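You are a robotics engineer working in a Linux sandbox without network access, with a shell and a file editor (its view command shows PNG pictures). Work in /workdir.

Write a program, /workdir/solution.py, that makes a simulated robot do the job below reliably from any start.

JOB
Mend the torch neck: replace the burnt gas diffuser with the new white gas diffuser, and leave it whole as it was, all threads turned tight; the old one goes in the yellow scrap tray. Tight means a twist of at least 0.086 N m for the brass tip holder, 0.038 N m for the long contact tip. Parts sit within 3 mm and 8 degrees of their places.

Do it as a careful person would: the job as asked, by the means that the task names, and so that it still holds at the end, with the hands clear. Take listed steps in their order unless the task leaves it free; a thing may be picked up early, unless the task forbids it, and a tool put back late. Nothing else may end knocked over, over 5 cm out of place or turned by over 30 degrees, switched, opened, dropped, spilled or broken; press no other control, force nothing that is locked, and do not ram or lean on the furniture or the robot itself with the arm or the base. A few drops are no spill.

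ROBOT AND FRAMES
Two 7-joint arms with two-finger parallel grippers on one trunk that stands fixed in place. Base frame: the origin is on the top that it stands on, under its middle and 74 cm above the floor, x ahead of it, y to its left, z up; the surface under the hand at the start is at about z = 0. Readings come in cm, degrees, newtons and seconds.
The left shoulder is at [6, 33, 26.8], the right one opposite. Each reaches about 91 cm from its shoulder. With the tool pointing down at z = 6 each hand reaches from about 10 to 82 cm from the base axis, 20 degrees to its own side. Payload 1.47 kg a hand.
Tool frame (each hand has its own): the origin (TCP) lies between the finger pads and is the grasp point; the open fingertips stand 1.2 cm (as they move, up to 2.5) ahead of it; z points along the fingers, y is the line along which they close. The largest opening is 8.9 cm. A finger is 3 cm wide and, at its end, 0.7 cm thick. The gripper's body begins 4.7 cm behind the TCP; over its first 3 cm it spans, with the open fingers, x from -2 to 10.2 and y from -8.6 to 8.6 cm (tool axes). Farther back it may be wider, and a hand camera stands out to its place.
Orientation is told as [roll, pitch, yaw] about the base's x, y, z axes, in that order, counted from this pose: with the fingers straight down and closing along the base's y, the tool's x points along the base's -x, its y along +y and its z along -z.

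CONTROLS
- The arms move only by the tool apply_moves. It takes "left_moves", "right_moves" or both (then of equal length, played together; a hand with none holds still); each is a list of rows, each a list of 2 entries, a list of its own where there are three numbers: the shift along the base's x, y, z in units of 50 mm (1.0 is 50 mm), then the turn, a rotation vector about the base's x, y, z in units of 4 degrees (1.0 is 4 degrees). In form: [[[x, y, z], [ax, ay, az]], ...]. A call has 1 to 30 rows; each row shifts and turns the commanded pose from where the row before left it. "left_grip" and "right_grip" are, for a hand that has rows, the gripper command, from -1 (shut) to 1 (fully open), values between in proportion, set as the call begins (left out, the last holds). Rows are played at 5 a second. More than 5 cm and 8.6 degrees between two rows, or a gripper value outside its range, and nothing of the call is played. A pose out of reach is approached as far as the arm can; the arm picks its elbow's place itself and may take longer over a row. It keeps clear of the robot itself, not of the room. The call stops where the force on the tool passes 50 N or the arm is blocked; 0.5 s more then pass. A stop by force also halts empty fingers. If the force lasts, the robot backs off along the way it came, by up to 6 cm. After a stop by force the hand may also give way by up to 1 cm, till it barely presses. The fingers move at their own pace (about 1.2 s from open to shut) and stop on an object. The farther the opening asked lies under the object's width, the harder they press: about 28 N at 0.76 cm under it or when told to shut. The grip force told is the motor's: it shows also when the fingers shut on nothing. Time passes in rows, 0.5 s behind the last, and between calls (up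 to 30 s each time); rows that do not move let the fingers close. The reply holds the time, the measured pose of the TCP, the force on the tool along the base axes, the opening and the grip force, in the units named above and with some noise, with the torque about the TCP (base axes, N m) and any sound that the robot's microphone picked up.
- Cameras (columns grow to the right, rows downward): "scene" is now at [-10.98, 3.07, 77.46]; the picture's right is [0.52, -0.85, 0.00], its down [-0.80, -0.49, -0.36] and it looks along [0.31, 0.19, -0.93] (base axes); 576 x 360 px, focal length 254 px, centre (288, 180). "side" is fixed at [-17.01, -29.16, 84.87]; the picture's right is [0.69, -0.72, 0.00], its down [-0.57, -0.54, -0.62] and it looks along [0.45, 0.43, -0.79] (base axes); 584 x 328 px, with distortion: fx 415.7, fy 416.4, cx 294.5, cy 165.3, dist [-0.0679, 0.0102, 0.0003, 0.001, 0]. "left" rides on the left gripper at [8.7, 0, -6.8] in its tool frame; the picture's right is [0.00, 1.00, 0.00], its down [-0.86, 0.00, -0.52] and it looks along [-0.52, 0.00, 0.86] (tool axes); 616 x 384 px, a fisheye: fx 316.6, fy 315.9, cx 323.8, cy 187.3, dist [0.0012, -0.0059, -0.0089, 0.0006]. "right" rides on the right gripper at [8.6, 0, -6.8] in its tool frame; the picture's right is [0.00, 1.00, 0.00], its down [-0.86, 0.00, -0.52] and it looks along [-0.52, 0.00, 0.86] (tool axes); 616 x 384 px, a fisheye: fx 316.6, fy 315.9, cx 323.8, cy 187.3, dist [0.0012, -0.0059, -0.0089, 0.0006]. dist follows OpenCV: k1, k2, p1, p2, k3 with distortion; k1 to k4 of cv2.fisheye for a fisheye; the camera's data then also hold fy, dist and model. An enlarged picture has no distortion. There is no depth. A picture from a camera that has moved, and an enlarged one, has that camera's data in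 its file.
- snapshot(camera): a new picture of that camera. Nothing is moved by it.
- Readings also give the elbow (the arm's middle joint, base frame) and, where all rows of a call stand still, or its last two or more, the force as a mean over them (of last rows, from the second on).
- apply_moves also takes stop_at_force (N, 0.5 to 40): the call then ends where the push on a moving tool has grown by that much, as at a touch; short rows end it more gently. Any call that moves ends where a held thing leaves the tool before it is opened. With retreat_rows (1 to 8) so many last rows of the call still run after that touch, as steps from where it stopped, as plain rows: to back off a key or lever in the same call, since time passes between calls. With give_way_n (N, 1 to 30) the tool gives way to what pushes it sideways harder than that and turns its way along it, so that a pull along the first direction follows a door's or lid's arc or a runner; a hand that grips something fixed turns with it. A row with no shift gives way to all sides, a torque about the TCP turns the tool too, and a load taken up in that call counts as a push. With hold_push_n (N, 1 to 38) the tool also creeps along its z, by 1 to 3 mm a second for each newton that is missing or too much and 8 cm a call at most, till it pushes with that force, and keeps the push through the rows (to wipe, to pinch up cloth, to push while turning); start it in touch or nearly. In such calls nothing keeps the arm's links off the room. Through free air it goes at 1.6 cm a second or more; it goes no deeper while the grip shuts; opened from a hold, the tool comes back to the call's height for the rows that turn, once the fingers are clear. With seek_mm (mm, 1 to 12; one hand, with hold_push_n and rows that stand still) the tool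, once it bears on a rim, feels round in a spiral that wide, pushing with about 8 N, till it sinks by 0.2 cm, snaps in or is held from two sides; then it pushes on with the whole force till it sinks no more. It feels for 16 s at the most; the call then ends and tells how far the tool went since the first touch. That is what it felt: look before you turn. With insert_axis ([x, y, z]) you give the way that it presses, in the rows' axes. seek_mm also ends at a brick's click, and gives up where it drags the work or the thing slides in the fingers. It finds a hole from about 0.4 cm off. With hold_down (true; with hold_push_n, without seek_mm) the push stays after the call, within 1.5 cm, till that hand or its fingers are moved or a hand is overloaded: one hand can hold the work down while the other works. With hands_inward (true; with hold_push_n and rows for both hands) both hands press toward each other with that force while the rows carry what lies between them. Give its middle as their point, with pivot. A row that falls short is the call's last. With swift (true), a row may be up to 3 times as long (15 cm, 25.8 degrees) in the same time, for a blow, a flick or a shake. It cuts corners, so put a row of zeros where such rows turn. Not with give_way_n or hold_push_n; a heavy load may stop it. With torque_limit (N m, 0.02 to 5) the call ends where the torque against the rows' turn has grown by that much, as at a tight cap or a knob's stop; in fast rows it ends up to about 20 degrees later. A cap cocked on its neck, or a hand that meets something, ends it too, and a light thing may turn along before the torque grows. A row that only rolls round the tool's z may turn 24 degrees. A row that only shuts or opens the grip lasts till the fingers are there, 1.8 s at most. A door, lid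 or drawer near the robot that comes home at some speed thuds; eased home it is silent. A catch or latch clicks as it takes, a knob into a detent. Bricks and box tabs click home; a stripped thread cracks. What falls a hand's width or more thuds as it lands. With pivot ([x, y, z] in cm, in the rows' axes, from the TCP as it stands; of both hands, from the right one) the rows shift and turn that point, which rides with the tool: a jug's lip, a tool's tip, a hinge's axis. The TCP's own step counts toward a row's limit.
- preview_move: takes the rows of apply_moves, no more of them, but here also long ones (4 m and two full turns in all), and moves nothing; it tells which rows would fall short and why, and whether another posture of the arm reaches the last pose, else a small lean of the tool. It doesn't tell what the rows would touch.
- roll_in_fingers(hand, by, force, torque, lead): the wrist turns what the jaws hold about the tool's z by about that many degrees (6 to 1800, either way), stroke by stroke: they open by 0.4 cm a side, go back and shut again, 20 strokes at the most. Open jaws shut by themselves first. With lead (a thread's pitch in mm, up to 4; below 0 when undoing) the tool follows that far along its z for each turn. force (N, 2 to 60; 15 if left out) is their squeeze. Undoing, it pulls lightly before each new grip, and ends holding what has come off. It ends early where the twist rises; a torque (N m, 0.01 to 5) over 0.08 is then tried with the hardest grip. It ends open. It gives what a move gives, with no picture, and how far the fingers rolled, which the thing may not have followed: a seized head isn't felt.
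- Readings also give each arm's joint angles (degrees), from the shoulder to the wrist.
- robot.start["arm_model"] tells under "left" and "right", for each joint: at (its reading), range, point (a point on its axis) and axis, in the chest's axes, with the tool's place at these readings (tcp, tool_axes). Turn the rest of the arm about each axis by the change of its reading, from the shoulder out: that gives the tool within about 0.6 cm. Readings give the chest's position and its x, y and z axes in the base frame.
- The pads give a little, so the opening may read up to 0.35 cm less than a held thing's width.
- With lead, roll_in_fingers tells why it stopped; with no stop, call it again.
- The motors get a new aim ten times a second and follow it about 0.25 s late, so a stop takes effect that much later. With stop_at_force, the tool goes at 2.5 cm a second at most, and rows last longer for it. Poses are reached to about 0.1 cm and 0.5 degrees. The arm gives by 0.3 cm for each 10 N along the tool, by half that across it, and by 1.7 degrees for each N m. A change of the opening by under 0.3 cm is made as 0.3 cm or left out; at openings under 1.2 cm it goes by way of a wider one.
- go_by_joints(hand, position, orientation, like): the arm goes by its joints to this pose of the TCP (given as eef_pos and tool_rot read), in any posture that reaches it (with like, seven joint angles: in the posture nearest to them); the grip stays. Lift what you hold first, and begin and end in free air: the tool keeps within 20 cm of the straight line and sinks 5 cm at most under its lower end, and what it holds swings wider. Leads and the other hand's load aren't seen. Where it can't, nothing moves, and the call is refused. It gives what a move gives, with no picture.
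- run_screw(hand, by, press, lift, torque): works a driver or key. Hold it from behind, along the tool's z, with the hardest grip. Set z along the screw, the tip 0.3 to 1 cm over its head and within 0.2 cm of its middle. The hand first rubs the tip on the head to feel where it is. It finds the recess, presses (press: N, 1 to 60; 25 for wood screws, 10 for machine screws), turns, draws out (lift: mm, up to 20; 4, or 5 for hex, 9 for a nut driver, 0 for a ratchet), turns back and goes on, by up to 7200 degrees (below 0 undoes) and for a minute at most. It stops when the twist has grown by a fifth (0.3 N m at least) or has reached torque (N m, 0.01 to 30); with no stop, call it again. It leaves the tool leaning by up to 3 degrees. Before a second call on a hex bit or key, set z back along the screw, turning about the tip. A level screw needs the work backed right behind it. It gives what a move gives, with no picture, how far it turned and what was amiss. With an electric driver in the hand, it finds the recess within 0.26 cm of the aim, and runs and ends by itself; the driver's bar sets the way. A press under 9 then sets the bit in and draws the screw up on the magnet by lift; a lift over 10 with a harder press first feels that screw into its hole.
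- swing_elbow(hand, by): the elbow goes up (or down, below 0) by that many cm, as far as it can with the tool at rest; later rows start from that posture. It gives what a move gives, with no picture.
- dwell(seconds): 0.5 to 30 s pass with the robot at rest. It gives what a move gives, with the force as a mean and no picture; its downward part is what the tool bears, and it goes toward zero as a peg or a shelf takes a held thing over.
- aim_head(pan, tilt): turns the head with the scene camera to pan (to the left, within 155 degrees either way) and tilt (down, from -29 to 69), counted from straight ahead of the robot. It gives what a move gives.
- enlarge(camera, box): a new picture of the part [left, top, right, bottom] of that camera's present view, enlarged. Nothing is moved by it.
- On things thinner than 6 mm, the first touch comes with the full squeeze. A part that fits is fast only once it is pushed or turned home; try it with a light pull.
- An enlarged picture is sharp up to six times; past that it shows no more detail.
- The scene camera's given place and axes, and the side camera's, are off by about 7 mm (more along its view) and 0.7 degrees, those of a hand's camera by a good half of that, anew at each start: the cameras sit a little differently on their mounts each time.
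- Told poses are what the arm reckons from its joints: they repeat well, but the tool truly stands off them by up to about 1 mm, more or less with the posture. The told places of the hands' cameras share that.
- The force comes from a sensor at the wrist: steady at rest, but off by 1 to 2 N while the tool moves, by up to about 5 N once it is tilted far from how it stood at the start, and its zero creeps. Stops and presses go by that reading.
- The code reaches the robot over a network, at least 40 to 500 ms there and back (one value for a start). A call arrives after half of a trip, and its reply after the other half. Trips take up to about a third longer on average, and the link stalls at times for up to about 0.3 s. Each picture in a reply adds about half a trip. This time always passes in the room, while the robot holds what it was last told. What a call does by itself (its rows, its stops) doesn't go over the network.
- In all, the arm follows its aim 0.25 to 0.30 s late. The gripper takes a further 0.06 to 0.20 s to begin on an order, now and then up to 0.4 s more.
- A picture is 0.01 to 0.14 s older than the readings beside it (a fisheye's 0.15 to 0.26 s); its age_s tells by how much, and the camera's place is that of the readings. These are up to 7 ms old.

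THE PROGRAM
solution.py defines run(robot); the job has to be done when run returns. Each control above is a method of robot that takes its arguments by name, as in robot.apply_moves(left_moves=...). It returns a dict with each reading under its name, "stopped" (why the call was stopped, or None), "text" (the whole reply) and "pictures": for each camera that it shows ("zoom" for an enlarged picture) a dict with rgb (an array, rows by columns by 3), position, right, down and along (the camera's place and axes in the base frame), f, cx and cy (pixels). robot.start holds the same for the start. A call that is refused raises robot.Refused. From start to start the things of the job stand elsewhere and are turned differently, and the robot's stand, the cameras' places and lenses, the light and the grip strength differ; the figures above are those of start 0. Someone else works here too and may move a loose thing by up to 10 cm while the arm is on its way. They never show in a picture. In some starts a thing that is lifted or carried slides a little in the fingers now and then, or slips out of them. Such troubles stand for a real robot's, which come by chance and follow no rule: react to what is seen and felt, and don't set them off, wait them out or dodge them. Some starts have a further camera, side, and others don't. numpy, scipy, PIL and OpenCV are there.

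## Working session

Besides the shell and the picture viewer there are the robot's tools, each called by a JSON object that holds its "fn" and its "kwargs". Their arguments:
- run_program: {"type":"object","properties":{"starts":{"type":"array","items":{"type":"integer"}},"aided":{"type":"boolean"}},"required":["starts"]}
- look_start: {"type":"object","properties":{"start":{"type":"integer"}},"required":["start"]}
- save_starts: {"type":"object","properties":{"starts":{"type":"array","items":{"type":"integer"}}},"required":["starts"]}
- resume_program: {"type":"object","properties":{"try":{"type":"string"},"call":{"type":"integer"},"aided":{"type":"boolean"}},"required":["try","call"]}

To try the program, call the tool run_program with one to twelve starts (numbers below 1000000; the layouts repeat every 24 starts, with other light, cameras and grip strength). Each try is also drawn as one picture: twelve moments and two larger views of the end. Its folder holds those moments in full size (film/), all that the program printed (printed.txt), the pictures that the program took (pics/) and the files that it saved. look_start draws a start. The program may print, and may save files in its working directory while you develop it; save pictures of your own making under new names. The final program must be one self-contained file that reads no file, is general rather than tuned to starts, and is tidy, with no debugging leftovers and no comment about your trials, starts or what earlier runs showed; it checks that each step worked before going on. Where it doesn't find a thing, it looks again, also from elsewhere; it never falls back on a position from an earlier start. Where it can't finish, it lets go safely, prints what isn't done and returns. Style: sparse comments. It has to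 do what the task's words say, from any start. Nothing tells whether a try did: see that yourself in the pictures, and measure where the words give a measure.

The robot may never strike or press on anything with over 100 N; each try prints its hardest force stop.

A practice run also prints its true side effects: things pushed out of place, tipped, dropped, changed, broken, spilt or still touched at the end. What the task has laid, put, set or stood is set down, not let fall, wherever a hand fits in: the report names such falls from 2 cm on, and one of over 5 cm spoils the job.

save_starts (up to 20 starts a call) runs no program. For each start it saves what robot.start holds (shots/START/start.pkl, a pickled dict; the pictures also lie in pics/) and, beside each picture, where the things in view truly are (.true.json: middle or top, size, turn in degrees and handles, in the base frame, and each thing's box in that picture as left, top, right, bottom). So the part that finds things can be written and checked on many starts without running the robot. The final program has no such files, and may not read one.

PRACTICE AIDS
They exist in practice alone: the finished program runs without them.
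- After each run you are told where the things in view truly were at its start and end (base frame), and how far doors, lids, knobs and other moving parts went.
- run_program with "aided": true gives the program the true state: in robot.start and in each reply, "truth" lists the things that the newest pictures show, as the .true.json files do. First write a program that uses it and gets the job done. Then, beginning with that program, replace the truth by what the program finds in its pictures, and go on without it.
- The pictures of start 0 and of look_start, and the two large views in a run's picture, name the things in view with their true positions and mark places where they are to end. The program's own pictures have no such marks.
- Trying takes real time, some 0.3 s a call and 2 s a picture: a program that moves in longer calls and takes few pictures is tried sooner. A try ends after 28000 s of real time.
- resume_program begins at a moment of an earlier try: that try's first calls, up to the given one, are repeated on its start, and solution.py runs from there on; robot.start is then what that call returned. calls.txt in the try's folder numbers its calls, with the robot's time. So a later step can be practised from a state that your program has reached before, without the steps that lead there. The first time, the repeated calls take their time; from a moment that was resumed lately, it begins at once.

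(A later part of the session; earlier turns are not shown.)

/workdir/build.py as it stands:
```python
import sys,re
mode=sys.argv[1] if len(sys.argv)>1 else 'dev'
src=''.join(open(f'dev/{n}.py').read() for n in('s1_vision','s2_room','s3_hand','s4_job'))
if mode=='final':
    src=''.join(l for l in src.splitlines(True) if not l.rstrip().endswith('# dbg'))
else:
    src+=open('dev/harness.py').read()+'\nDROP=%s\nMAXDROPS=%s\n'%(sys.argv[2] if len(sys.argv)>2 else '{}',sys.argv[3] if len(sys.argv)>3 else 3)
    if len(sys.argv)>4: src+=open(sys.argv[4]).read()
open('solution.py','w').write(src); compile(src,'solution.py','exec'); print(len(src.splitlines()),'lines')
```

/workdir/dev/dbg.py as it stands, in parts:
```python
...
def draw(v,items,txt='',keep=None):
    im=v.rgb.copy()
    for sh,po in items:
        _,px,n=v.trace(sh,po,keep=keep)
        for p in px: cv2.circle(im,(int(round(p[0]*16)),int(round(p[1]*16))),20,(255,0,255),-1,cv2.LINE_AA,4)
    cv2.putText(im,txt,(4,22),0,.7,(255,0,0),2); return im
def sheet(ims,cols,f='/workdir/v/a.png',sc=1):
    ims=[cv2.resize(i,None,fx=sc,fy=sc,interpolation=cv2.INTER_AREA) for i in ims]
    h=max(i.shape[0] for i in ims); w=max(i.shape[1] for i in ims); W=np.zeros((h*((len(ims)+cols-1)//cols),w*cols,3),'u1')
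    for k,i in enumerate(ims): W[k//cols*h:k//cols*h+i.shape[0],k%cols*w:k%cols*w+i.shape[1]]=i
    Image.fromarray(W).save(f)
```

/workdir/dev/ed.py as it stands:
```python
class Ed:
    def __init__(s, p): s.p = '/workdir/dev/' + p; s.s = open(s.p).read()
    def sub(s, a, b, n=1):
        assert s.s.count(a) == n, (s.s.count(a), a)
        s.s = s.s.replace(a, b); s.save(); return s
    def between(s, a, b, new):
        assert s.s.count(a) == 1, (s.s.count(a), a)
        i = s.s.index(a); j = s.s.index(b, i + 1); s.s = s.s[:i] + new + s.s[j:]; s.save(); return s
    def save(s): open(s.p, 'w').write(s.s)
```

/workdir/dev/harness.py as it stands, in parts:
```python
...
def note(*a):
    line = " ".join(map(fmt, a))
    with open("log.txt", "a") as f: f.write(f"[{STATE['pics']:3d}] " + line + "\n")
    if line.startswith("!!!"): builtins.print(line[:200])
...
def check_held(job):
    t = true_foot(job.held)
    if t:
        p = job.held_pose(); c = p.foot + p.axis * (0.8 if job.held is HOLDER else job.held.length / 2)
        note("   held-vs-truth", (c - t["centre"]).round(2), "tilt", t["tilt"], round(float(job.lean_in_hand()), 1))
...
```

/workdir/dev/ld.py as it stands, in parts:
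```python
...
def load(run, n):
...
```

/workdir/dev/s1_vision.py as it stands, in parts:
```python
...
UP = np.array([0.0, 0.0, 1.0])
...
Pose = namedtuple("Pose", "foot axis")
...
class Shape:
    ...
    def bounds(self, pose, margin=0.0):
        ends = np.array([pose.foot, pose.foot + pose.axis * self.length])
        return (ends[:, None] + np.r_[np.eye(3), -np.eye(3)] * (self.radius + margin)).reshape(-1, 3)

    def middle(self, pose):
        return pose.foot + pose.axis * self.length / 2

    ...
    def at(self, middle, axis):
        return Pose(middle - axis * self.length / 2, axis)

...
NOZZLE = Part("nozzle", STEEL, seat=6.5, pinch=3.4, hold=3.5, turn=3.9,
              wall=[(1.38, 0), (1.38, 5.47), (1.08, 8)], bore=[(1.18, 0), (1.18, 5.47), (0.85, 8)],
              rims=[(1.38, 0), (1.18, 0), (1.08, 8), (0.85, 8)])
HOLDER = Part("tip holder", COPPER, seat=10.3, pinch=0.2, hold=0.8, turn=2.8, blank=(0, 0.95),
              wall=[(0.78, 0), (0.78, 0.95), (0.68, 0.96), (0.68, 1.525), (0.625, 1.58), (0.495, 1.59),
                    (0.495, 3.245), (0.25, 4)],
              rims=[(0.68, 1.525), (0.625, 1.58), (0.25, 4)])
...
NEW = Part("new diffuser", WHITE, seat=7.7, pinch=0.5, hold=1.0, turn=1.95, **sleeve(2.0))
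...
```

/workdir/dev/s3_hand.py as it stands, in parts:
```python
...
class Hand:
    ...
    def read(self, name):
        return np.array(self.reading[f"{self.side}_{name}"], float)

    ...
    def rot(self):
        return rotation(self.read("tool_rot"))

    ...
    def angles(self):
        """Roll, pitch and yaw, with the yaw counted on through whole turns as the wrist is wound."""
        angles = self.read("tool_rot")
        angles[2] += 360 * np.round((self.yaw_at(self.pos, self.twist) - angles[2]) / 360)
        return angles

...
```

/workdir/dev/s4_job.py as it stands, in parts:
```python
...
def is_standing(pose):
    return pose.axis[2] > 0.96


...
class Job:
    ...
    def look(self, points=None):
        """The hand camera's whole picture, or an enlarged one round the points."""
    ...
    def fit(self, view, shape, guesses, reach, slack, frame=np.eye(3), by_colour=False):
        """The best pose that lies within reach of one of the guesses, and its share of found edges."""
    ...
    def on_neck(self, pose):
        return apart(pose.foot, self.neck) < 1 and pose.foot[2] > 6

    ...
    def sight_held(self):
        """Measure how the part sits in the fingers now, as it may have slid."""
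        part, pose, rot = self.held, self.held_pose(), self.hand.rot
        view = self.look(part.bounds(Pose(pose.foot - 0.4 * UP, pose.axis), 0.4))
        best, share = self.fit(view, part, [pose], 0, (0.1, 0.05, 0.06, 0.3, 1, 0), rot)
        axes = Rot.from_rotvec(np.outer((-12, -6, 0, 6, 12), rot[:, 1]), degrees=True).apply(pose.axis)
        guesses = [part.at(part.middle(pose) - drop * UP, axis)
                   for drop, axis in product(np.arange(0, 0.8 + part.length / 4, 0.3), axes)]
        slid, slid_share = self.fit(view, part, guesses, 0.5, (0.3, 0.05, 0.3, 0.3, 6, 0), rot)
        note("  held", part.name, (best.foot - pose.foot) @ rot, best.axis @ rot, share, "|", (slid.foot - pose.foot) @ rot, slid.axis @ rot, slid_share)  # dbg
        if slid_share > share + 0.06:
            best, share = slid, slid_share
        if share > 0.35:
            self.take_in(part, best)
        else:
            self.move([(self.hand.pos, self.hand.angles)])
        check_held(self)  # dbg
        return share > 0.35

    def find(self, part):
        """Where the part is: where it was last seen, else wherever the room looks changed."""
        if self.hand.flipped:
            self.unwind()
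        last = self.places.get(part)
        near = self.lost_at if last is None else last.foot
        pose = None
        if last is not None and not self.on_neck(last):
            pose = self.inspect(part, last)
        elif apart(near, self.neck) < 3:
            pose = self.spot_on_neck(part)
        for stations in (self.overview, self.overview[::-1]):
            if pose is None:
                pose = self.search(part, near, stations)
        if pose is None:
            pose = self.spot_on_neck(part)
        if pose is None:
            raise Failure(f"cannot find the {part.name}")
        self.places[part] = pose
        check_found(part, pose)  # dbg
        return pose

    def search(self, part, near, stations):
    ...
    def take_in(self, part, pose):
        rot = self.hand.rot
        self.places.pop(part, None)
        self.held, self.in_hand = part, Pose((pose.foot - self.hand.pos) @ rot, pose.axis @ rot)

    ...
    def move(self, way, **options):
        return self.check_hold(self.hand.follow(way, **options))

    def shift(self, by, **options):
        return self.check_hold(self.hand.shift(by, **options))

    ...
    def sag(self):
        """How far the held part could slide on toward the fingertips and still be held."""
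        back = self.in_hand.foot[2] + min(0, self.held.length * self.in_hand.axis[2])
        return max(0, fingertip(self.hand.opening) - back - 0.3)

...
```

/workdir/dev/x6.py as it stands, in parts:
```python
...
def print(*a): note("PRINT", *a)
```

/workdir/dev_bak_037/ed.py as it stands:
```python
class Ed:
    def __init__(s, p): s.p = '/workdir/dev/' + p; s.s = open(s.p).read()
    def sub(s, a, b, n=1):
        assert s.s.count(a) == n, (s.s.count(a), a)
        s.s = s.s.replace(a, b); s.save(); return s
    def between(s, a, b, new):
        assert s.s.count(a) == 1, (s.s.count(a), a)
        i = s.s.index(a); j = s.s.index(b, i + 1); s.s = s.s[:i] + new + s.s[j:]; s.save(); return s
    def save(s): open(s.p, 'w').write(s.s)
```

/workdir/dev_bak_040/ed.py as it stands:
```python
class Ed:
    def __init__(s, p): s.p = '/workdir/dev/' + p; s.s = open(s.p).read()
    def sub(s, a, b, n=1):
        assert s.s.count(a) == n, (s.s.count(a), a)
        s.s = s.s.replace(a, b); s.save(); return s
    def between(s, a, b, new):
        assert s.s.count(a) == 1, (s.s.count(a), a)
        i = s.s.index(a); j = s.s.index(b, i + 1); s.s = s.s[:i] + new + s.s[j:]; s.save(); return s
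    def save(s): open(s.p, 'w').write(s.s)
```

{"fn": "run_program", "kwargs": {"starts": [2016,2019,2022,2026,2027,2028,2031,2034,2037,2038,2039], "aided": true}}

```text
start 2016: the program ran to its end; ended at 959 s after 532 calls; force stops 0; side effects: none; picture: runs/043_start2016/film.png
truly, at the start (base frame, cm): white gas diffuser middle [29.0, 26.3, 1.9], turned -94.0 degrees; long contact tip middle [24.5, 8.0, 12.9], turned -90.0 degrees; push-on nozzle middle [24.5, 8.0, 10.5], turned -90.0 degrees; scrap tray top [23.8, -7.9, 0.4], turned -64.0 degrees; leaflet middle [50.6, 2.8, 12.8], turned -81.0 degrees; contact tip box middle [53.5, 40.0, 1.4], turned -90.0 degrees; spares board middle [29.0, 26.3, 0.9], turned -94.0 degrees; gas nozzle box middle [61.5, 40.0, 1.8], turned -90.0 degrees; orange spatter blanket middle [24.4, 58.9, 2.3], its own corners [[22.6, 60.0, 0.1], [19.7, 45.6, 2.7], [24.0, 57.9, 6.7], [31.9, 74.5, 0.6]], 24% lying open; torch neck stand middle [24.5, 8.0, 5.6], turned -90.0 degrees; yellow scrap tray middle [23.8, -7.9, 1.4], turned -64.0 degrees; drive roller box middle [69.5, 40.0, 1.6], turned -90.0 degrees
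truly, at the end (base frame, cm): white gas diffuser middle [24.5, 8.0, 8.7], turned -79.0 degrees; long contact tip middle [24.5, 8.0, 12.9], turned -66.0 degrees; push-on nozzle middle [24.5, 8.0, 10.5], turned -169.0 degrees; burnt gas diffuser middle [23.8, -8.0, 1.4], turned -121.0 degrees; scrap tray top [23.8, -7.9, 0.4], turned -64.0 degrees; torch neck stand middle [24.5, 8.0, 5.6], turned -90.0 degrees; yellow scrap tray middle [23.8, -7.9, 1.4], turned -64.0 degrees; leaflet middle [50.6, 2.8, 12.8], turned -81.0 degrees; orange spatter blanket middle [24.4, 58.9, 2.3], its own corners [[22.6, 60.0, 0.1], [19.7, 45.6, 2.7], [24.0, 57.9, 6.7], [31.9, 74.5, 0.6]], 24% lying open; blanket weight middle [32.3, 78.5, 2.3], turned -90.0 degrees; blanket weight middle [25.1, 79.3, 2.3], turned -90.0 degrees; spares board middle [29.0, 26.3, 0.9], turned -94.0 degrees; blanket weight middle [17.8, 78.5, 2.3], turned -90.0 degrees
Trying again: the washer slipped out of the fingers.
Trying again: the fingers missed the washer.
Trying again: the tip holder slipped out of the fingers.
Trying again: the nozzle slipped out of the fingers.
Done: the new diffuser is in the neck and the burnt one in the tray.
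CHECK ok [ 0.  -0.1  0. ] t 958.5 pics 84 drops 2

start 2019: the program ran to its end; ended at 681 s after 373 calls; force stops 0; side effects: none; picture: runs/043_start2019/film.png
truly, at the start (base frame, cm): white gas diffuser middle [26.0, 25.8, 1.9], turned -79.0 degrees; long contact tip middle [24.5, 8.0, 12.9], turned -90.0 degrees; push-on nozzle middle [24.5, 8.0, 10.5], turned -90.0 degrees; scrap tray top [23.8, -8.2, 0.4], turned -91.0 degrees; leaflet middle [49.9, 8.5, 12.8], turned -83.0 degrees; yellow scrap tray middle [23.8, -8.2, 1.4], turned -91.0 degrees; torch neck stand middle [24.5, 8.0, 5.6], turned -90.0 degrees; spares board middle [26.0, 25.8, 0.9], turned -79.0 degrees
truly, at the end (base frame, cm): white gas diffuser middle [24.5, 8.1, 8.7], turned -65.0 degrees; long contact tip middle [24.5, 8.0, 12.9], turned -93.0 degrees; push-on nozzle middle [24.5, 8.1, 10.5], turned -90.0 degrees; burnt gas diffuser middle [23.8, -8.4, 1.4], turned 159.0 degrees; scrap tray top [23.8, -8.2, 0.4], turned -92.0 degrees; torch neck stand middle [24.5, 8.0, 5.6], turned -90.0 degrees; yellow scrap tray middle [23.8, -8.2, 1.4], turned -92.0 degrees; leaflet middle [49.9, 8.5, 12.8], turned -83.0 degrees; orange spatter blanket middle [24.4, 58.9, 2.3], its own corners [[22.6, 60.0, 0.1], [19.7, 45.6, 2.7], [24.0, 57.9, 6.7], [31.9, 74.5, 0.6]], 24% lying open; blanket weight middle [32.3, 78.5, 2.3], turned -90.0 degrees; blanket weight middle [25.1, 79.3, 2.3], turned -90.0 degrees; spares board middle [26.0, 25.8, 0.9], turned -79.0 degrees; blanket weight middle [17.8, 78.5, 2.3], turned -90.0 degrees
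Trying again: the burnt diffuser slipped out of the fingers.
Trying again: the new diffuser slipped out of the fingers.
Done: the new diffuser is in the neck and the burnt one in the tray.
CHECK ok [ 0.  -0.2  0. ] t 680.5 pics 66 drops 2

start 2022: the program ran to its end; ended at 1083 s after 547 calls; force stops 0; side effects: none; picture: runs/043_start2022/film.png
truly, at the start (base frame, cm): white gas diffuser middle [23.4, 17.0, 1.9], turned -124.0 degrees; long contact tip middle [24.5, -2.0, 12.9], turned -90.0 degrees; push-on nozzle middle [24.5, -2.0, 10.5], turned -90.0 degrees; scrap tray top [26.1, -20.2, 0.4], turned -92.0 degrees; leaflet middle [49.4, -1.7, 12.8], turned -107.0 degrees; yellow scrap tray middle [26.1, -20.2, 1.4], turned -92.0 degrees; torch neck stand middle [24.5, -2.0, 5.6], turned -90.0 degrees; spares board middle [23.4, 17.0, 0.9], turned -124.0 degrees; contact tip box middle [53.5, 30.0, 1.4], turned -90.0 degrees; gas nozzle box middle [61.5, 30.0, 1.8], turned -90.0 degrees
truly, at the end (base frame, cm): white gas diffuser middle [24.6, -2.0, 8.7], turned -50.0 degrees; long contact tip middle [24.5, -2.0, 12.9], turned 84.0 degrees; push-on nozzle middle [24.5, -2.0, 10.5], turned -86.0 degrees; burnt gas diffuser middle [26.0, -20.2, 1.4], turned -136.0 degrees; scrap tray top [26.1, -20.2, 0.4], turned -92.0 degrees; torch neck stand middle [24.5, -2.0, 5.6], turned -90.0 degrees; yellow scrap tray middle [26.1, -20.2, 1.4], turned -92.0 degrees; leaflet middle [49.4, -1.7, 12.8], turned -107.0 degrees; blanket weight middle [32.3, 68.5, 2.3], turned -90.0 degrees; blanket weight middle [25.1, 69.3, 2.3], turned -90.0 degrees; blanket weight middle [17.8, 68.5, 2.3], turned -90.0 degrees; spares board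 middle [23.4, 17.0, 0.9], turned -124.0 degrees; weight rack middle [21.5, 77.5, 0.9], turned -90.0 degrees; orange spatter blanket middle [24.5, 48.9, 2.3], its own corners [[22.6, 50.0, 0.1], [19.7, 35.6, 2.7], [24.0, 47.9, 6.7], [31.9, 64.5, 0.6]], 24% lying open; blanket weight middle [10.6, 69.3, 2.3], turned -90.0 degrees
Trying again: the tip holder slipped out of the fingers.
Trying again: the new diffuser slipped out of the fingers.
Done: the new diffuser is in the neck and the burnt one in the tray.
CHECK ok [-0.1  0.   0. ] t 1081.9 pics 87 drops 2

start 2026: the program ran to its end; ended at 744 s after 411 calls; force stops 0; side effects: none; picture: runs/043_start2026/film.png
truly, at the start (base frame, cm): white gas diffuser middle [25.6, 7.6, 1.9], turned -86.0 degrees; long contact tip middle [24.5, -7.0, 12.9], turned -90.0 degrees; push-on nozzle middle [24.5, -7.0, 10.5], turned -90.0 degrees; scrap tray top [22.3, -27.5, 0.4], turned -80.0 degrees; leaflet middle [48.3, -9.4, 12.8], turned -94.0 degrees; spares board middle [25.6, 7.6, 0.9], turned -86.0 degrees; torch neck stand middle [24.5, -7.0, 5.6], turned -90.0 degrees; yellow scrap tray middle [22.3, -27.5, 1.4], turned -80.0 degrees
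truly, at the end (base frame, cm): white gas diffuser middle [24.5, -7.0, 8.7], turned -76.0 degrees; long contact tip middle [24.5, -7.0, 12.9], turned -101.0 degrees; push-on nozzle middle [24.5, -7.0, 10.5], turned -90.0 degrees; burnt gas diffuser middle [24.4, -26.7, 1.4], turned 124.0 degrees; scrap tray top [22.3, -27.5, 0.4], turned -80.0 degrees; torch neck stand middle [24.5, -7.0, 5.6], turned -90.0 degrees; yellow scrap tray middle [22.3, -27.5, 1.4], turned -80.0 degrees; leaflet middle [48.3, -9.4, 12.8], turned -94.0 degrees; blanket weight middle [32.4, 63.5, 2.3], turned -90.0 degrees; blanket weight middle [25.1, 64.3, 2.3], turned -90.0 degrees; spares board middle [25.6, 7.6, 0.9], turned -86.0 degrees; blanket weight middle [17.9, 63.5, 2.3], turned -90.0 degrees; weight rack middle [21.5, 72.5, 0.9], turned -90.0 degrees; blanket weight middle [10.6, 64.3, 2.3], turned -90.0 degrees; orange spatter blanket middle [24.5, 43.9, 2.3], its own corners [[22.6, 45.0, 0.1], [19.7, 30.6, 2.7], [24.0, 42.9, 6.7], [31.9, 59.5, 0.6]], 24% lying open
Trying again: the washer slipped out of the fingers.
Trying again: the washer slipped out of the fingers.
Done: the new diffuser is in the neck and the burnt one in the tray.
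CHECK ok [2.1 0.8 0. ] t 743.3 pics 66 drops 2

start 2027: the program ran to its end; ended at 821 s after 413 calls; force stops 0; side effects: none; picture: runs/043_start2027/film.png
truly, at the start (base frame, cm): white gas diffuser middle [28.5, 7.9, 1.9], turned -94.0 degrees; long contact tip middle [24.5, -7.0, 12.9], turned -90.0 degrees; push-on nozzle middle [24.5, -7.0, 10.5], turned -90.0 degrees; scrap tray top [24.2, -24.6, 0.4], turned -108.0 degrees; leaflet middle [50.2, -4.1, 12.8], turned -86.0 degrees; spares board middle [28.5, 7.9, 0.9], turned -94.0 degrees; yellow scrap tray middle [24.2, -24.6, 1.4], turned -108.0 degrees; torch neck stand middle [24.5, -7.0, 5.6], turned -90.0 degrees; contact tip box middle [53.5, 25.0, 1.4], turned -90.0 degrees; gas nozzle box middle [61.5, 25.0, 1.8], turned -90.0 degrees
truly, at the end (base frame, cm): white gas diffuser middle [24.6, -7.0, 8.7], turned -82.0 degrees; long contact tip middle [24.5, -7.0, 12.9], turned 24.0 degrees; push-on nozzle middle [24.5, -6.9, 10.5], turned -91.0 degrees; burnt gas diffuser middle [26.0, -23.8, 1.4], turned -140.0 degrees; scrap tray top [24.2, -24.6, 0.4], turned -108.0 degrees; torch neck stand middle [24.5, -7.0, 5.6], turned -90.0 degrees; yellow scrap tray middle [24.2, -24.6, 1.4], turned -108.0 degrees; leaflet middle [50.2, -4.1, 12.8], turned -86.0 degrees; blanket weight middle [32.4, 63.5, 2.3], turned -90.0 degrees; blanket weight middle [25.1, 64.3, 2.3], turned -90.0 degrees; spares board middle [28.5, 7.9, 0.9], turned -94.0 degrees; blanket weight middle [17.9, 63.5, 2.3], turned -90.0 degrees; weight rack middle [21.5, 72.5, 0.9], turned -90.0 degrees; blanket weight middle [10.6, 64.3, 2.3], turned -90.0 degrees; orange spatter blanket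 middle [24.5, 43.9, 2.3], its own corners [[22.6, 45.0, 0.1], [19.7, 30.6, 2.7], [24.0, 42.9, 6.7], [31.9, 59.5, 0.6]], 24% lying open
Trying again: the tip holder slipped out of the fingers.
Trying again: the washer slipped out of the fingers.
Done: the new diffuser is in the neck and the burnt one in the tray.
CHECK ok [1.8 0.8 0. ] t 820.5 pics 67 drops 2

start 2028: the program ran to its end; ended at 769 s after 400 calls; force stops 0; side effects: none; picture: runs/043_start2028/film.png
truly, at the start (base frame, cm): white gas diffuser middle [22.5, 21.2, 1.9], turned -101.0 degrees; long contact tip middle [24.5, 3.0, 12.9], turned -90.0 degrees; push-on nozzle middle [24.5, 3.0, 10.5], turned -90.0 degrees; scrap tray top [23.4, -13.5, 0.4], turned -111.0 degrees; leaflet middle [44.6, -0.3, 12.8], turned -98.0 degrees; yellow scrap tray middle [23.4, -13.5, 1.4], turned -111.0 degrees; spares board middle [22.5, 21.2, 0.9], turned -101.0 degrees; torch neck stand middle [24.5, 3.0, 5.6], turned -90.0 degrees; contact tip box middle [53.5, 35.0, 1.4], turned -90.0 degrees
truly, at the end (base frame, cm): white gas diffuser middle [24.5, 3.0, 8.7], turned -92.0 degrees; long contact tip middle [24.5, 3.0, 12.9], turned -89.0 degrees; push-on nozzle middle [24.5, 3.0, 10.5], turned -117.0 degrees; burnt gas diffuser middle [23.5, -13.8, 1.4], turned -124.0 degrees; scrap tray top [23.4, -13.5, 0.4], turned -111.0 degrees; leaflet middle [44.6, -0.3, 12.8], turned -98.0 degrees; torch neck stand middle [24.5, 3.0, 5.6], turned -90.0 degrees; yellow scrap tray middle [23.4, -13.5, 1.4], turned -111.0 degrees; blanket weight middle [32.3, 73.5, 2.3], turned -90.0 degrees; blanket weight middle [25.1, 74.3, 2.3], turned -90.0 degrees; orange spatter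 blanket middle [24.5, 53.9, 2.3], its own corners [[22.6, 55.0, 0.1], [19.7, 40.6, 2.7], [24.0, 52.9, 6.7], [31.9, 69.5, 0.6]], 24% lying open; spares board middle [22.5, 21.2, 0.9], turned -101.0 degrees; blanket weight middle [17.8, 73.5, 2.3], turned -90.0 degrees; weight rack middle [21.5, 82.5, 0.9], turned -90.0 degrees; blanket weight middle [10.6, 74.3, 2.3], turned -90.0 degrees
Trying again: the tip holder slipped out of the fingers.
Trying again: the washer slipped out of the fingers.
Done: the new diffuser is in the neck and the burnt one in the tray.
CHECK ok [ 0.1 -0.3  0. ] t 768.7 pics 66 drops 2

start 2031: the program ran to its end; ended at 685 s after 366 calls; force stops 0; side effects: none; picture: runs/043_start2031/film.png
truly, at the start (base frame, cm): white gas diffuser middle [23.4, 16.0, 1.9], turned -115.0 degrees; long contact tip middle [24.5, -2.0, 12.9], turned -90.0 degrees; push-on nozzle middle [24.5, -2.0, 10.5], turned -90.0 degrees; scrap tray top [23.3, -20.2, 0.4], turned -87.0 degrees; leaflet middle [49.8, -4.6, 12.8], turned -73.0 degrees; yellow scrap tray middle [23.3, -20.2, 1.4], turned -87.0 degrees; torch neck stand middle [24.5, -2.0, 5.6], turned -90.0 degrees; spares board middle [23.4, 16.0, 0.9], turned -115.0 degrees
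truly, at the end (base frame, cm): white gas diffuser middle [24.5, -2.0, 8.7], turned -107.0 degrees; long contact tip middle [24.5, -2.0, 12.9], turned -80.0 degrees; push-on nozzle middle [24.5, -1.9, 10.5], turned -86.0 degrees; burnt gas diffuser middle [23.8, -20.0, 1.4], turned -133.0 degrees; scrap tray top [23.3, -20.2, 0.4], turned -87.0 degrees; torch neck stand middle [24.5, -2.0, 5.6], turned -90.0 degrees; yellow scrap tray middle [23.3, -20.2, 1.4], turned -87.0 degrees; leaflet middle [49.8, -4.6, 12.8], turned -73.0 degrees; blanket weight middle [32.3, 68.5, 2.3], turned -90.0 degrees; blanket weight middle [25.1, 69.3, 2.3], turned -90.0 degrees; blanket weight middle [17.8, 68.5, 2.3], turned -90.0 degrees; spares board middle [23.4, 16.0, 0.9], turned -115.0 degrees; weight rack middle [21.5, 77.5, 0.9], turned -90.0 degrees; orange spatter blanket middle [24.5, 48.9, 2.3], its own corners [[22.6, 50.0, 0.1], [19.7, 35.6, 2.7], [24.0, 47.9, 6.7], [31.9, 64.5, 0.6]], 24% lying open; blanket weight middle [10.6, 69.3, 2.3], turned -90.0 degrees
Trying again: the washer slipped out of the fingers.
Done: the new diffuser is in the neck and the burnt one in the tray.
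CHECK ok [0.5 0.2 0. ] t 685.1 pics 64 drops 0

start 2034: the program ran to its end; ended at 829 s after 486 calls; force stops 0; side effects: none; picture: runs/043_start2034/film.png
truly, at the start (base frame, cm): white gas diffuser middle [22.3, 15.4, 1.9], turned -63.0 degrees; long contact tip middle [24.5, -2.0, 12.9], turned -90.0 degrees; push-on nozzle middle [24.5, -2.0, 10.5], turned -90.0 degrees; scrap tray top [23.6, -20.6, 0.4], turned -114.0 degrees; leaflet middle [44.1, 2.9, 12.8], turned -90.0 degrees; yellow scrap tray middle [23.6, -20.6, 1.4], turned -114.0 degrees; torch neck stand middle [24.5, -2.0, 5.6], turned -90.0 degrees; spares board middle [22.3, 15.4, 0.9], turned -63.0 degrees
truly, at the end (base frame, cm): white gas diffuser middle [24.5, -2.0, 8.7], turned -56.0 degrees; long contact tip middle [24.5, -2.0, 12.9], turned -148.0 degrees; push-on nozzle middle [24.5, -2.0, 10.5], turned -86.0 degrees; burnt gas diffuser middle [24.1, -20.4, 1.4], turned -134.0 degrees; scrap tray top [23.6, -20.6, 0.4], turned -114.0 degrees; torch neck stand middle [24.5, -2.0, 5.6], turned -90.0 degrees; yellow scrap tray middle [23.6, -20.6, 1.4], turned -114.0 degrees; leaflet middle [44.1, 2.9, 12.8], turned -90.0 degrees; blanket weight middle [32.3, 68.5, 2.3], turned -90.0 degrees; blanket weight middle [25.1, 69.3, 2.3], turned -90.0 degrees; spares board middle [22.3, 15.4, 0.9], turned -63.0 degrees; blanket weight middle [17.8, 68.5, 2.3], turned -90.0 degrees; weight rack middle [21.5, 77.5, 0.9], turned -90.0 degrees; orange spatter blanket middle [24.5, 48.9, 2.3], its own corners [[22.6, 50.0, 0.1], [19.7, 35.6, 2.7], [24.0, 47.9, 6.7], [31.9, 64.5, 0.6]], 24% lying open; blanket weight middle [10.6, 69.3, 2.3], turned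 -90.0 degrees
Trying again: the tip holder slipped out of the fingers.
Trying again: the new diffuser slipped out of the fingers.
Done: the new diffuser is in the neck and the burnt one in the tray.
CHECK ok [0.5 0.2 0. ] t 828.5 pics 81 drops 2

start 2037: the program ran to its end; ended at 1029 s after 601 calls; force stops 0; side effects: none; picture: runs/043_start2037/film.png
truly, at the start (base frame, cm): white gas diffuser middle [28.4, 26.5, 1.9], turned -95.0 degrees; long contact tip middle [24.5, 8.0, 12.9], turned -90.0 degrees; push-on nozzle middle [24.5, 8.0, 10.5], turned -90.0 degrees; scrap tray top [24.0, -11.3, 0.4], turned -75.0 degrees; leaflet middle [49.3, 9.0, 12.8], turned -95.0 degrees; spares board middle [28.4, 26.5, 0.9], turned -95.0 degrees; yellow scrap tray middle [24.0, -11.3, 1.4], turned -75.0 degrees; torch neck stand middle [24.5, 8.0, 5.6], turned -90.0 degrees
truly, at the end (base frame, cm): white gas diffuser middle [24.5, 8.0, 8.7], turned -80.0 degrees; long contact tip middle [24.5, 8.0, 12.9], turned 110.0 degrees; push-on nozzle middle [24.5, 8.0, 10.5], turned -49.0 degrees; burnt gas diffuser middle [27.0, -11.9, 1.4], turned -126.0 degrees; scrap tray top [24.0, -11.3, 0.4], turned -75.0 degrees; torch neck stand middle [24.5, 8.0, 5.6], turned -90.0 degrees; yellow scrap tray middle [24.0, -11.3, 1.4], turned -75.0 degrees; leaflet middle [49.3, 9.0, 12.8], turned -95.0 degrees; orange spatter blanket middle [24.4, 58.9, 2.3], its own corners [[22.6, 60.0, 0.1], [19.7, 45.6, 2.7], [24.0, 57.9, 6.7], [31.9, 74.5, 0.6]], 24% lying open; blanket weight middle [32.3, 78.5, 2.3], turned -90.0 degrees; blanket weight middle [25.1, 79.3, 2.3], turned -90.0 degrees; spares board middle [28.4, 26.5, 0.9], turned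 -95.0 degrees; blanket weight middle [17.8, 78.5, 2.3], turned -90.0 degrees
Trying again: the nozzle slipped out of the fingers.
Trying again: the tip holder slipped out of the fingers.
Trying again: the washer slipped out of the fingers.
Trying again: the tip holder is not screwed home.
Done: the new diffuser is in the neck and the burnt one in the tray.
CHECK ok [ 3.  -0.6  0. ] t 1028.7 pics 105 drops 2

start 2038: the program ran to its end; ended at 699 s after 356 calls; force stops 0; side effects: none; picture: runs/043_start2038/film.png
truly, at the start (base frame, cm): white gas diffuser middle [26.8, 11.9, 1.9], turned -93.0 degrees; long contact tip middle [24.5, -7.0, 12.9], turned -90.0 degrees; push-on nozzle middle [24.5, -7.0, 10.5], turned -90.0 degrees; scrap tray top [23.6, -28.3, 0.4], turned -82.0 degrees; leaflet middle [49.3, -11.7, 12.8], turned -96.0 degrees; yellow scrap tray middle [23.6, -28.3, 1.4], turned -82.0 degrees; spares board middle [26.8, 11.9, 0.9], turned -93.0 degrees; torch neck stand middle [24.5, -7.0, 5.6], turned -90.0 degrees
truly, at the end (base frame, cm): white gas diffuser middle [24.6, -7.0, 8.7], turned -84.0 degrees; long contact tip middle [24.5, -7.0, 12.9], turned -14.0 degrees; push-on nozzle middle [24.5, -7.0, 10.5], turned -91.0 degrees; burnt gas diffuser middle [26.0, -27.7, 1.4], turned 120.0 degrees; scrap tray top [23.6, -28.3, 0.4], turned -82.0 degrees; torch neck stand middle [24.5, -7.0, 5.6], turned -90.0 degrees; yellow scrap tray middle [23.6, -28.3, 1.4], turned -82.0 degrees; leaflet middle [49.3, -11.7, 12.8], turned -96.0 degrees; blanket weight middle [32.4, 63.5, 2.3], turned -90.0 degrees; blanket weight middle [25.1, 64.3, 2.3], turned -90.0 degrees; blanket weight middle [17.9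, 63.5, 2.3], turned -90.0 degrees; weight rack middle [21.5, 72.5, 0.9], turned -90.0 degrees; spares board middle [26.8, 11.9, 0.9], turned -93.0 degrees; blanket weight middle [10.6, 64.3, 2.3], turned -90.0 degrees; orange spatter blanket middle [24.5, 43.9, 2.3], its own corners [[22.6, 45.0, 0.1], [19.7, 30.6, 2.7], [24.0, 42.9, 6.7], [31.9, 59.5, 0.6]], 24% lying open
Trying again: the washer slipped out of the fingers.
Done: the new diffuser is in the neck and the burnt one in the tray.
CHECK ok [2.4 0.6 0. ] t 698.9 pics 60 drops 1

start 2039: the program ran to its end; ended at 616 s after 313 calls; force stops 0; side effects: none; picture: runs/043_start2039/film.png
truly, at the start (base frame, cm): white gas diffuser middle [16.9, 22.5, 1.9], turned -84.0 degrees; long contact tip middle [19.5, 8.0, 12.9], turned -90.0 degrees; push-on nozzle middle [19.5, 8.0, 10.5], turned -90.0 degrees; scrap tray top [18.6, -13.6, 0.4], turned -78.0 degrees; leaflet middle [42.9, 7.1, 12.8], turned -106.0 degrees; contact tip box middle [48.5, 40.0, 1.4], turned -90.0 degrees; spares board middle [16.9, 22.5, 0.9], turned -84.0 degrees; gas nozzle box middle [56.5, 40.0, 1.8], turned -90.0 degrees; torch neck stand middle [19.5, 8.0, 5.6], turned -90.0 degrees; yellow scrap tray middle [18.6, -13.6, 1.4], turned -78.0 degrees
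truly, at the end (base frame, cm): white gas diffuser middle [19.5, 8.1, 8.7], turned -72.0 degrees; long contact tip middle [19.5, 8.0, 12.9], turned -92.0 degrees; push-on nozzle middle [19.5, 8.0, 10.5], turned -90.0 degrees; burnt gas diffuser middle [18.7, -14.0, 1.4], turned -125.0 degrees; scrap tray top [18.7, -13.6, 0.4], turned -78.0 degrees; leaflet middle [42.9, 7.1, 12.8], turned -106.0 degrees; torch neck stand middle [19.5, 8.0, 5.6], turned -90.0 degrees; yellow scrap tray middle [18.7, -13.6, 1.4], turned -78.0 degrees; spares board middle [16.9, 22.5, 0.9], turned -84.0 degrees; blanket weight middle [27.3, 78.5, 2.3], turned -90.0 degrees; orange spatter blanket middle [19.4, 58.9, 2.3], its own corners [[17.6, 60.0, 0.1], [14.7, 45.6, 2.7], [19.0, 57.9, 6.7], [26.9, 74.5, 0.6]], 24% lying open; blanket weight middle [20.1, 79.3, 2.3], turned -90.0 degrees; red blanket tray middle [53.0, 75.0, 1.5], turned -90.0 degrees; blanket weight middle [12.8, 78.5, 2.3], turned -90.0 degrees
Done: the new diffuser is in the neck and the burnt one in the tray.
CHECK ok [ 0.  -0.4  0. ] t 616.1 pics 54 drops 0
```

```bash
cd /workdir && cp final_v1.py solution.py
```

```text
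(no output)
```

```bash
cd /workdir && awk '/== screw the tip/{p=1} /== push on/{p=0} p' runs/043_start2037/log.txt | grep -i "roll\|on neck\|lowered\|PRINT\|found\|tip twist" | cut -c1-165; python3 build.py final && awk 'length>120' solution.py; grep -c "note(\|dbg\|truth" solution.py; cp solution.py final_v2.py; diff final_v1.py final_v2.py
```

```text
[ 59]    found tip holder [57.8, -28.0, 0.8] [-0.08  0.01 -0.  ] tilt 0 0
[ 63]   lowered tip holder -0.30 [0.2 1.1 0.3] None [ 0.025  0.034 10.396]
[ 64]   on neck tip holder None None 0 None
[ 73]    found tip holder [17.2, 5.9, 0.8] [-0.05  0.01 -0.08] tilt 97 97
[ 73] PRINT Trying again: the tip holder is not screwed home.
[ 75]    found tip holder [17.2, 5.9, 0.8] [-0.06 -0.   -0.05] tilt 97 97
[ 80]    found tip holder [58.1, -26.9, 0.8] [-0.16 -0.05 -0.12] tilt 97 97
[ 84]    found tip holder [57.6, -27.9, 0.8] [-0.08 -0.07 -0.  ] tilt 0 0
[ 88]   lowered tip holder -0.06 [ 1.2  1.4 -0.3] stopped in row 5 (right hand): the force on the tool changed by as much as was asked; the commanded pose now lies o
[ 89]   on neck tip holder [ 0.017 -0.014  0.397] [-0.002  0.003  1.   ] 0.95 1.00
[ 89]    found tip holder [24.5, 8.0, 11.5] [-0.09 -0.06 -0.  ] tilt 0 0
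[ 89]   roll it turns too hard, or the strokes slip, at about 0.23 N m [ 0.097  0.019 12.98 ] [  -0.3   -0.1 -123.4] 2.38 stopped: it turns too hard, or the strokes 
[ 90]   on neck tip holder [ 0.017 -0.014 -0.002] [-0.004  0.002  1.   ] 0.95 1.00
[ 90]    found tip holder [24.5, 8.0, 11.1] [-0.09 -0.06 -0.  ] tilt 0 0
[ 90]   tip twist 0.04 1.01
[ 90]   tip twist 0.04 1.01
[ 90]   roll  [ 0.047  0.019 14.59 ] [  -0.2    0.  -184.1] 1.58 strokes: 3
[ 90]   tip twist 0.10 1.01
1509 lines
0
1311,1313c1311,1312
<         """Lower the held part over the neck until it bears, and say how high its foot is then."""
<         top, goal = self.neck_top(part), part.seat + 0.4 * (part is HOLDER)
<         push = 28 if part is NOZZLE else 5
---
>         """Bring the held part over the neck and down to its seat."""
>         top = self.neck_top(part)
1331,1340c1330,1331
<             for _ in range(4):
<                 before = self.held_pose().foot[2]
<                 light = part is NOZZLE and before > goal + 1.8
<                 self.shift((goal + (1.5 if light else -0.2 - 0.03 * push) - before) * UP, step=0.3,
<                            stop_at_force=6 if light else push)
<                 height, force = self.held_pose().foot[2], self.hand.read("contact_force")
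<                 if height < goal + 0.12:
<                     return
<                 if np.hypot(*force[:2]) > 1:
<                     self.shift(force * (0.02, 0.02, 0))
---
>             if self.lower(part):
>                 return
1343a1335,1352
> 
>     def lower(self, part):
>         """Go down till the held part is home, feeling round in a spiral where it catches on a rim."""
>         goal, push = part.seat + 0.4 * (part is HOLDER), 28 if part is NOZZLE else 5
>         spiral = iter([self.hand.pos + 0.055 * k ** 0.5 * heading(137.5 * k) for k in range(1, 10)])
>         for _ in range(9):
>             before = self.held_pose().foot[2]
>             light = part is NOZZLE and before > goal + 1.8
>             self.shift((goal + (1.5 if light else -0.2 - 0.03 * push) - before) * UP, step=0.3,
>                        stop_at_force=6 if light else push)
>             height, force = self.held_pose().foot[2], self.hand.read("contact_force")
>             if height < goal + 0.12:
>                 return True
>             if height > before - 0.25 and np.hypot(*force[:2]) < 2.5:
>                 self.shift((next(spiral) - self.hand.pos) * (1, 1, 0) + 0.1 * UP)
>             elif np.hypot(*force[:2]) > 1:
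>                 self.shift(force * (0.02, 0.02, 0))
>         return False
```

```bash
cd /workdir && grep -n "^\[ 6[0-4]\]" runs/043_start2037/log.txt | cut -c1-200; python3 build.py dev "{}" 0 >/dev/null; cat > dev/t15.py <<'E'
from ld import *
run=sys.argv[1]; ims=[]
for n in map(int,sys.argv[2:]):
    v,j,m=load(run,n); ims.append(draw(v,[],f'{n}')); print(n,m['pos'],{k:x for k,x in m['truth'].items() if 'holder' in k or 'washer' in k})
sheet(ims,len(ims),sc=.55)
E
python3 dev/t15.py 043_start2037 61 62 63 64; cp final_v2.py solution.py
```

```text
142:[ 60]   confirm tip holder [-0.013 -0.009 -0.002] 0.97 1.00
143:[ 61]   confirm tip holder [ 0.047 -0.041 -0.001] 0.93 1.00
144:[ 61]   closed tip holder 1.51 [0.4 0.6 0.7]
145:[ 62]   held tip holder [-0.001  0.005  0.001] [ 0.009 -0.002 -1.   ] 0.17 | [-1.201 -0.1   -0.064] [ 0.204 -0.002 -0.979] 0.45
146:[ 62]    held-vs-truth [ 1.18 -0.19  2.54] tilt 2 -11.80
147:[ 63]   neck [ 0.028 -0.005 -0.004] 0.69
148:[ 63]   lowered tip holder -0.30 [0.2 1.1 0.3] None [ 0.025  0.034 10.396]
149:[ 64]   on neck tip holder None None 0 None
150:[ 64] search tip holder [24.45   7.964 10.396]
61 [ 57.75 -27.98   2.68] {'brass tip holder': ([57.8, -28.0, 0.8], 0, -95.0), 'red insulating washer': ([24.6, 8.0, 10.0], 0, -169.0)}
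62 [24.38  7.99 18.01] {'brass tip holder': ([24.3, 8.0, 13.6], 2, -17.0), 'red insulating washer': ([24.6, 8.0, 10.0], 0, -169.0)}
63 [23.64  8.1  16.02] {'brass tip holder': ([22.7, 8.1, 11.7], 12, -17.0), 'red insulating washer': ([24.6, 8.0, 10.0], 0, -169.0)}
64 [24.42  8.   18.97] {'brass tip holder': ([17.2, 5.9, 0.8], 97, -167.0), 'red insulating washer': ([24.6, 8.0, 10.0], 0, -170.0)}
```

View /workdir/v/a.png

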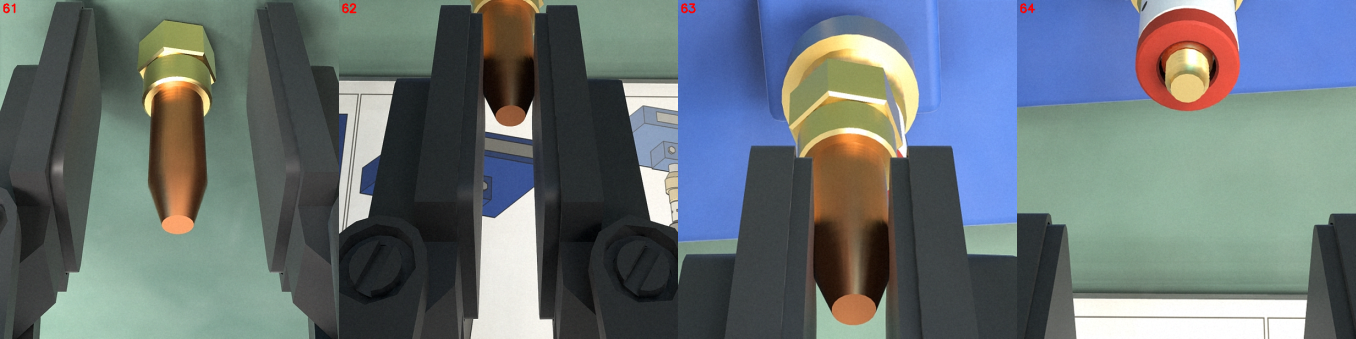

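```bash
cd /workdir && python3 - <<'E'
import glob,re,collections,numpy as np
D=collections.defaultdict(list); H=collections.defaultdict(list)
for f in sorted(glob.glob('runs/03[3-7]_*/log.txt')+glob.glob('runs/04*/log.txt')):
    L=open(f).read().split('\n')
    for i,l in enumerate(L):
        k=re.search(r'lowered ([a-z ]+?) (-?[\d.]+) \[(.*?)\] (\w+)',l)
        if k and float(k[2])<0.12: D[k[1]].append((float(k[2]),float(k[3].split()[2]),k[4]!='None',f.split('/')[1]))
        k=re.search(r'held ([a-z ]+?) \[.*\] ([\d.]+) \| .*\] ([\d.]+)',l)
        if k:
            t=re.search(r'held-vs-truth \[(.*?)\]',L[i+1])
            H[k[1]].append((float(k[2]),float(k[3]),round(float(np.linalg.norm(np.array(t[1].split(),float))),2) if t else -1,f.split('/')[1],l[:5]))
for p,L in D.items():
    a=np.array([x[:3] for x in L],float)
    print(p,len(L),'height',np.percentile(a[:,0],[0,5,50,100]).round(2),'not stopped:',[x for x in L if not x[2]][:4] if p!='nozzle' else (np.sort(a[a[:,2]==0,1])[:4],np.sort(a[a[:,2]==1,1])[:4]))
for p,L in H.items():
    print(p,len(L),'share pct',np.percentile([max(x[:2]) for x in L],[0,2,10,50]).round(2),[x for x in L if max(x[:2])<0.55 or x[2]>0.4][:6])
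E
```

```text
new diffuser 43 height [-0.11 -0.06  0.    0.08] not stopped: []
washer 43 height [-0.1  -0.07 -0.01  0.06] not stopped: []
tip holder 44 height [-0.3  -0.07 -0.02  0.06] not stopped: [(-0.3, 0.3, False, '043_start2037')]
nozzle 43 height [-0.32 -0.27 -0.11 -0.01] not stopped: (array([15.9, 16.3, 17.1, 17.1]), array([-1.2]))
nozzle 110 share pct [0.28 0.47 0.68 0.93] [(0.06, 0.49, 0.25, '033_start24', '[ 95]'), (0.17, 0.44, 0.41, '035_start43', '[ 14]'), (0.28, 0.53, 0.13, '042_start71', '[ 60]'), (0.3, 0.47, 0.35, '043_start2016', '[ 75]'), (0.21, 0.28, 0.24, '043_start2037', '[ 95]')]
tip holder 120 share pct [0.39 0.59 0.81 0.96] [(0.22, 0.39, 1.07, '033_start27', '[ 24]'), (0.66, 0.85, 1.13, '036_start58', '[ 54]'), (0.2, 0.59, 1.1, '036_start58', '[ 59]'), (0.12, 0.71, 0.75, '043_start2022', '[ 70]'), (0.17, 0.45, 2.81, '043_start2037', '[ 62]'), (0.17, 0.64, 0.93, '043_start2037', '[ 83]')]
washer 98 share pct [0.66 0.82 0.86 0.92] []
new diffuser 63 share pct [0.74 0.75 0.79 0.9 ] [(0.12, 0.75, 0.57, '043_start2022', '[ 49]')]
burnt diffuser 50 share pct [0.76 0.77 0.79 0.88] []
```

```bash
cd /workdir && python3 - <<'E'
import sys; sys.path.insert(0,'dev')
from ed import Ed
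e=Ed('s4_job.py')
e.between('''        view = self.look(part.bounds(Pose(pose.foot - 0.4 * UP, pose.axis), 0.4))''','''    def find(self, part):''','''        axes = Rot.from_rotvec(np.outer((-12, -6, 0, 6, 12), rot[:, 1]), degrees=True).apply(pose.axis)

        def slid(view, most):
            guesses = [part.at(part.middle(pose) - drop * UP, axis)
                       for drop, axis in product(np.arange(0, most, 0.3), axes)]
            there, share = self.fit(view, part, guesses, 0.5, (0.3, 0.05, 0.3, 0.3, 6, 0), rot)
            return there, share - 0.06

        close = self.look(part.bounds(pose, 0.4) - 0.4 * UP)
        fits = [self.fit(close, part, [pose], 0, (0.1, 0.05, 0.06, 0.3, 1, 0), rot), slid(close, 0.8 + part.length / 4)]
        if max(share for _, share in fits) < 0.65:
            wide = self.look(np.vstack([part.bounds(pose), part.bounds(pose) - self.sag() * UP]))
            fits.append(slid(wide, self.sag() + 0.8))
        note("  held", part.name, *[x for p, s in fits for x in ((p.foot - pose.foot) @ rot, p.axis @ rot, s, "|")])  # dbg
        best, share = max(fits, key=lambda fit: fit[1])
        if share > 0.35:
            self.take_in(part, best)
        else:
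            self.move([(self.hand.pos, self.hand.angles)])
        check_held(self)  # dbg

''')
e.sub('''        """Go down till the held part is home, feeling round in a spiral where it catches on a rim."""''',
'''        """Go down, feeling round in a spiral where a rim is in the way; true if the part bears on its seat."""''')
e.sub('''            self.shift((goal + (1.5 if light else -0.2 - 0.03 * push) - before) * UP, step=0.3,
                       stop_at_force=6 if light else push)
''','''            touched = self.shift((goal + (1.5 if light else -0.2 - 0.03 * push) - before) * UP, step=0.3,
                                 stop_at_force=6 if light else push)
''')
e.sub('''            if height < goal + 0.12:
                return True
''','''            if height < goal + 0.12:
                return bool(touched) or force[2] > 0.4 * push
''')
E
grep -n "sight_held" dev/s4_job.py; grep -h -A1 "^\[ 83\]   held" runs/043_start2037/log.txt | cut -c1-170; grep -h -A2 "^\[ \(70\|49\)\]   held" runs/043_start2022/log.txt | cut -c1-170
cat > dev/x8.py <<'E'

_co = Job.close_on
def _high(self, part, pose, width):
    rise = {HOLDER: 2.4, NOZZLE: 3.0, NEW: 0.9}.get(part)
    if not rise or not is_standing(pose) or self.on_neck(pose) or abs(self.hand.angles[1]) > 3:
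        return _co(self, part, pose, width)
    note("FAKE SLIDE", part.name, rise)
    self.shift(rise * UP, step=0.6)
    _co(self, part, Pose(pose.foot + rise * UP, pose.axis), width)
Job.close_on = _high
E
python3 build.py dev "{}" 0 dev/x8.py
```

```text
234:    def sight_held(self):
620:        self.sight_held()
707:            self.sight_held()
[ 83]   held tip holder [-0.001 -0.012 -0.   ] [-0.602  0.001 -0.798] 0.17 | [ 0.979 -0.047 -0.609] [-0.726  0.001 -0.688] 0.64
[ 83]    held-vs-truth [-0.87  0.34  0.03] tilt 3 46.50
[ 49]   held new diffuser [ 0.038 -0.009  0.012] [0.503 0.005 0.864] 0.12 | [ 0.451 -0.178 -0.172] [0.535 0.005 0.845] 0.75
[ 49]    held-vs-truth [0.3  0.48 0.04] tilt 180 -147.70
[ 49]   set down new diffuser [ 0.304  0.46  -0.041] [ 1.1 -0.1  0.6]
--
[ 70]   held tip holder [ 0.008 -0.001  0.004] [ 0.002  0.004 -1.   ] 0.12 | [0.165 0.117 1.552] [ 0.105  0.003 -0.994] 0.71
[ 70]    held-vs-truth [-0.45  0.11  0.59] tilt 1 -6.10
[ 71]   neck [-0.009 -0.048  0.001] 0.88
1649 lines
```

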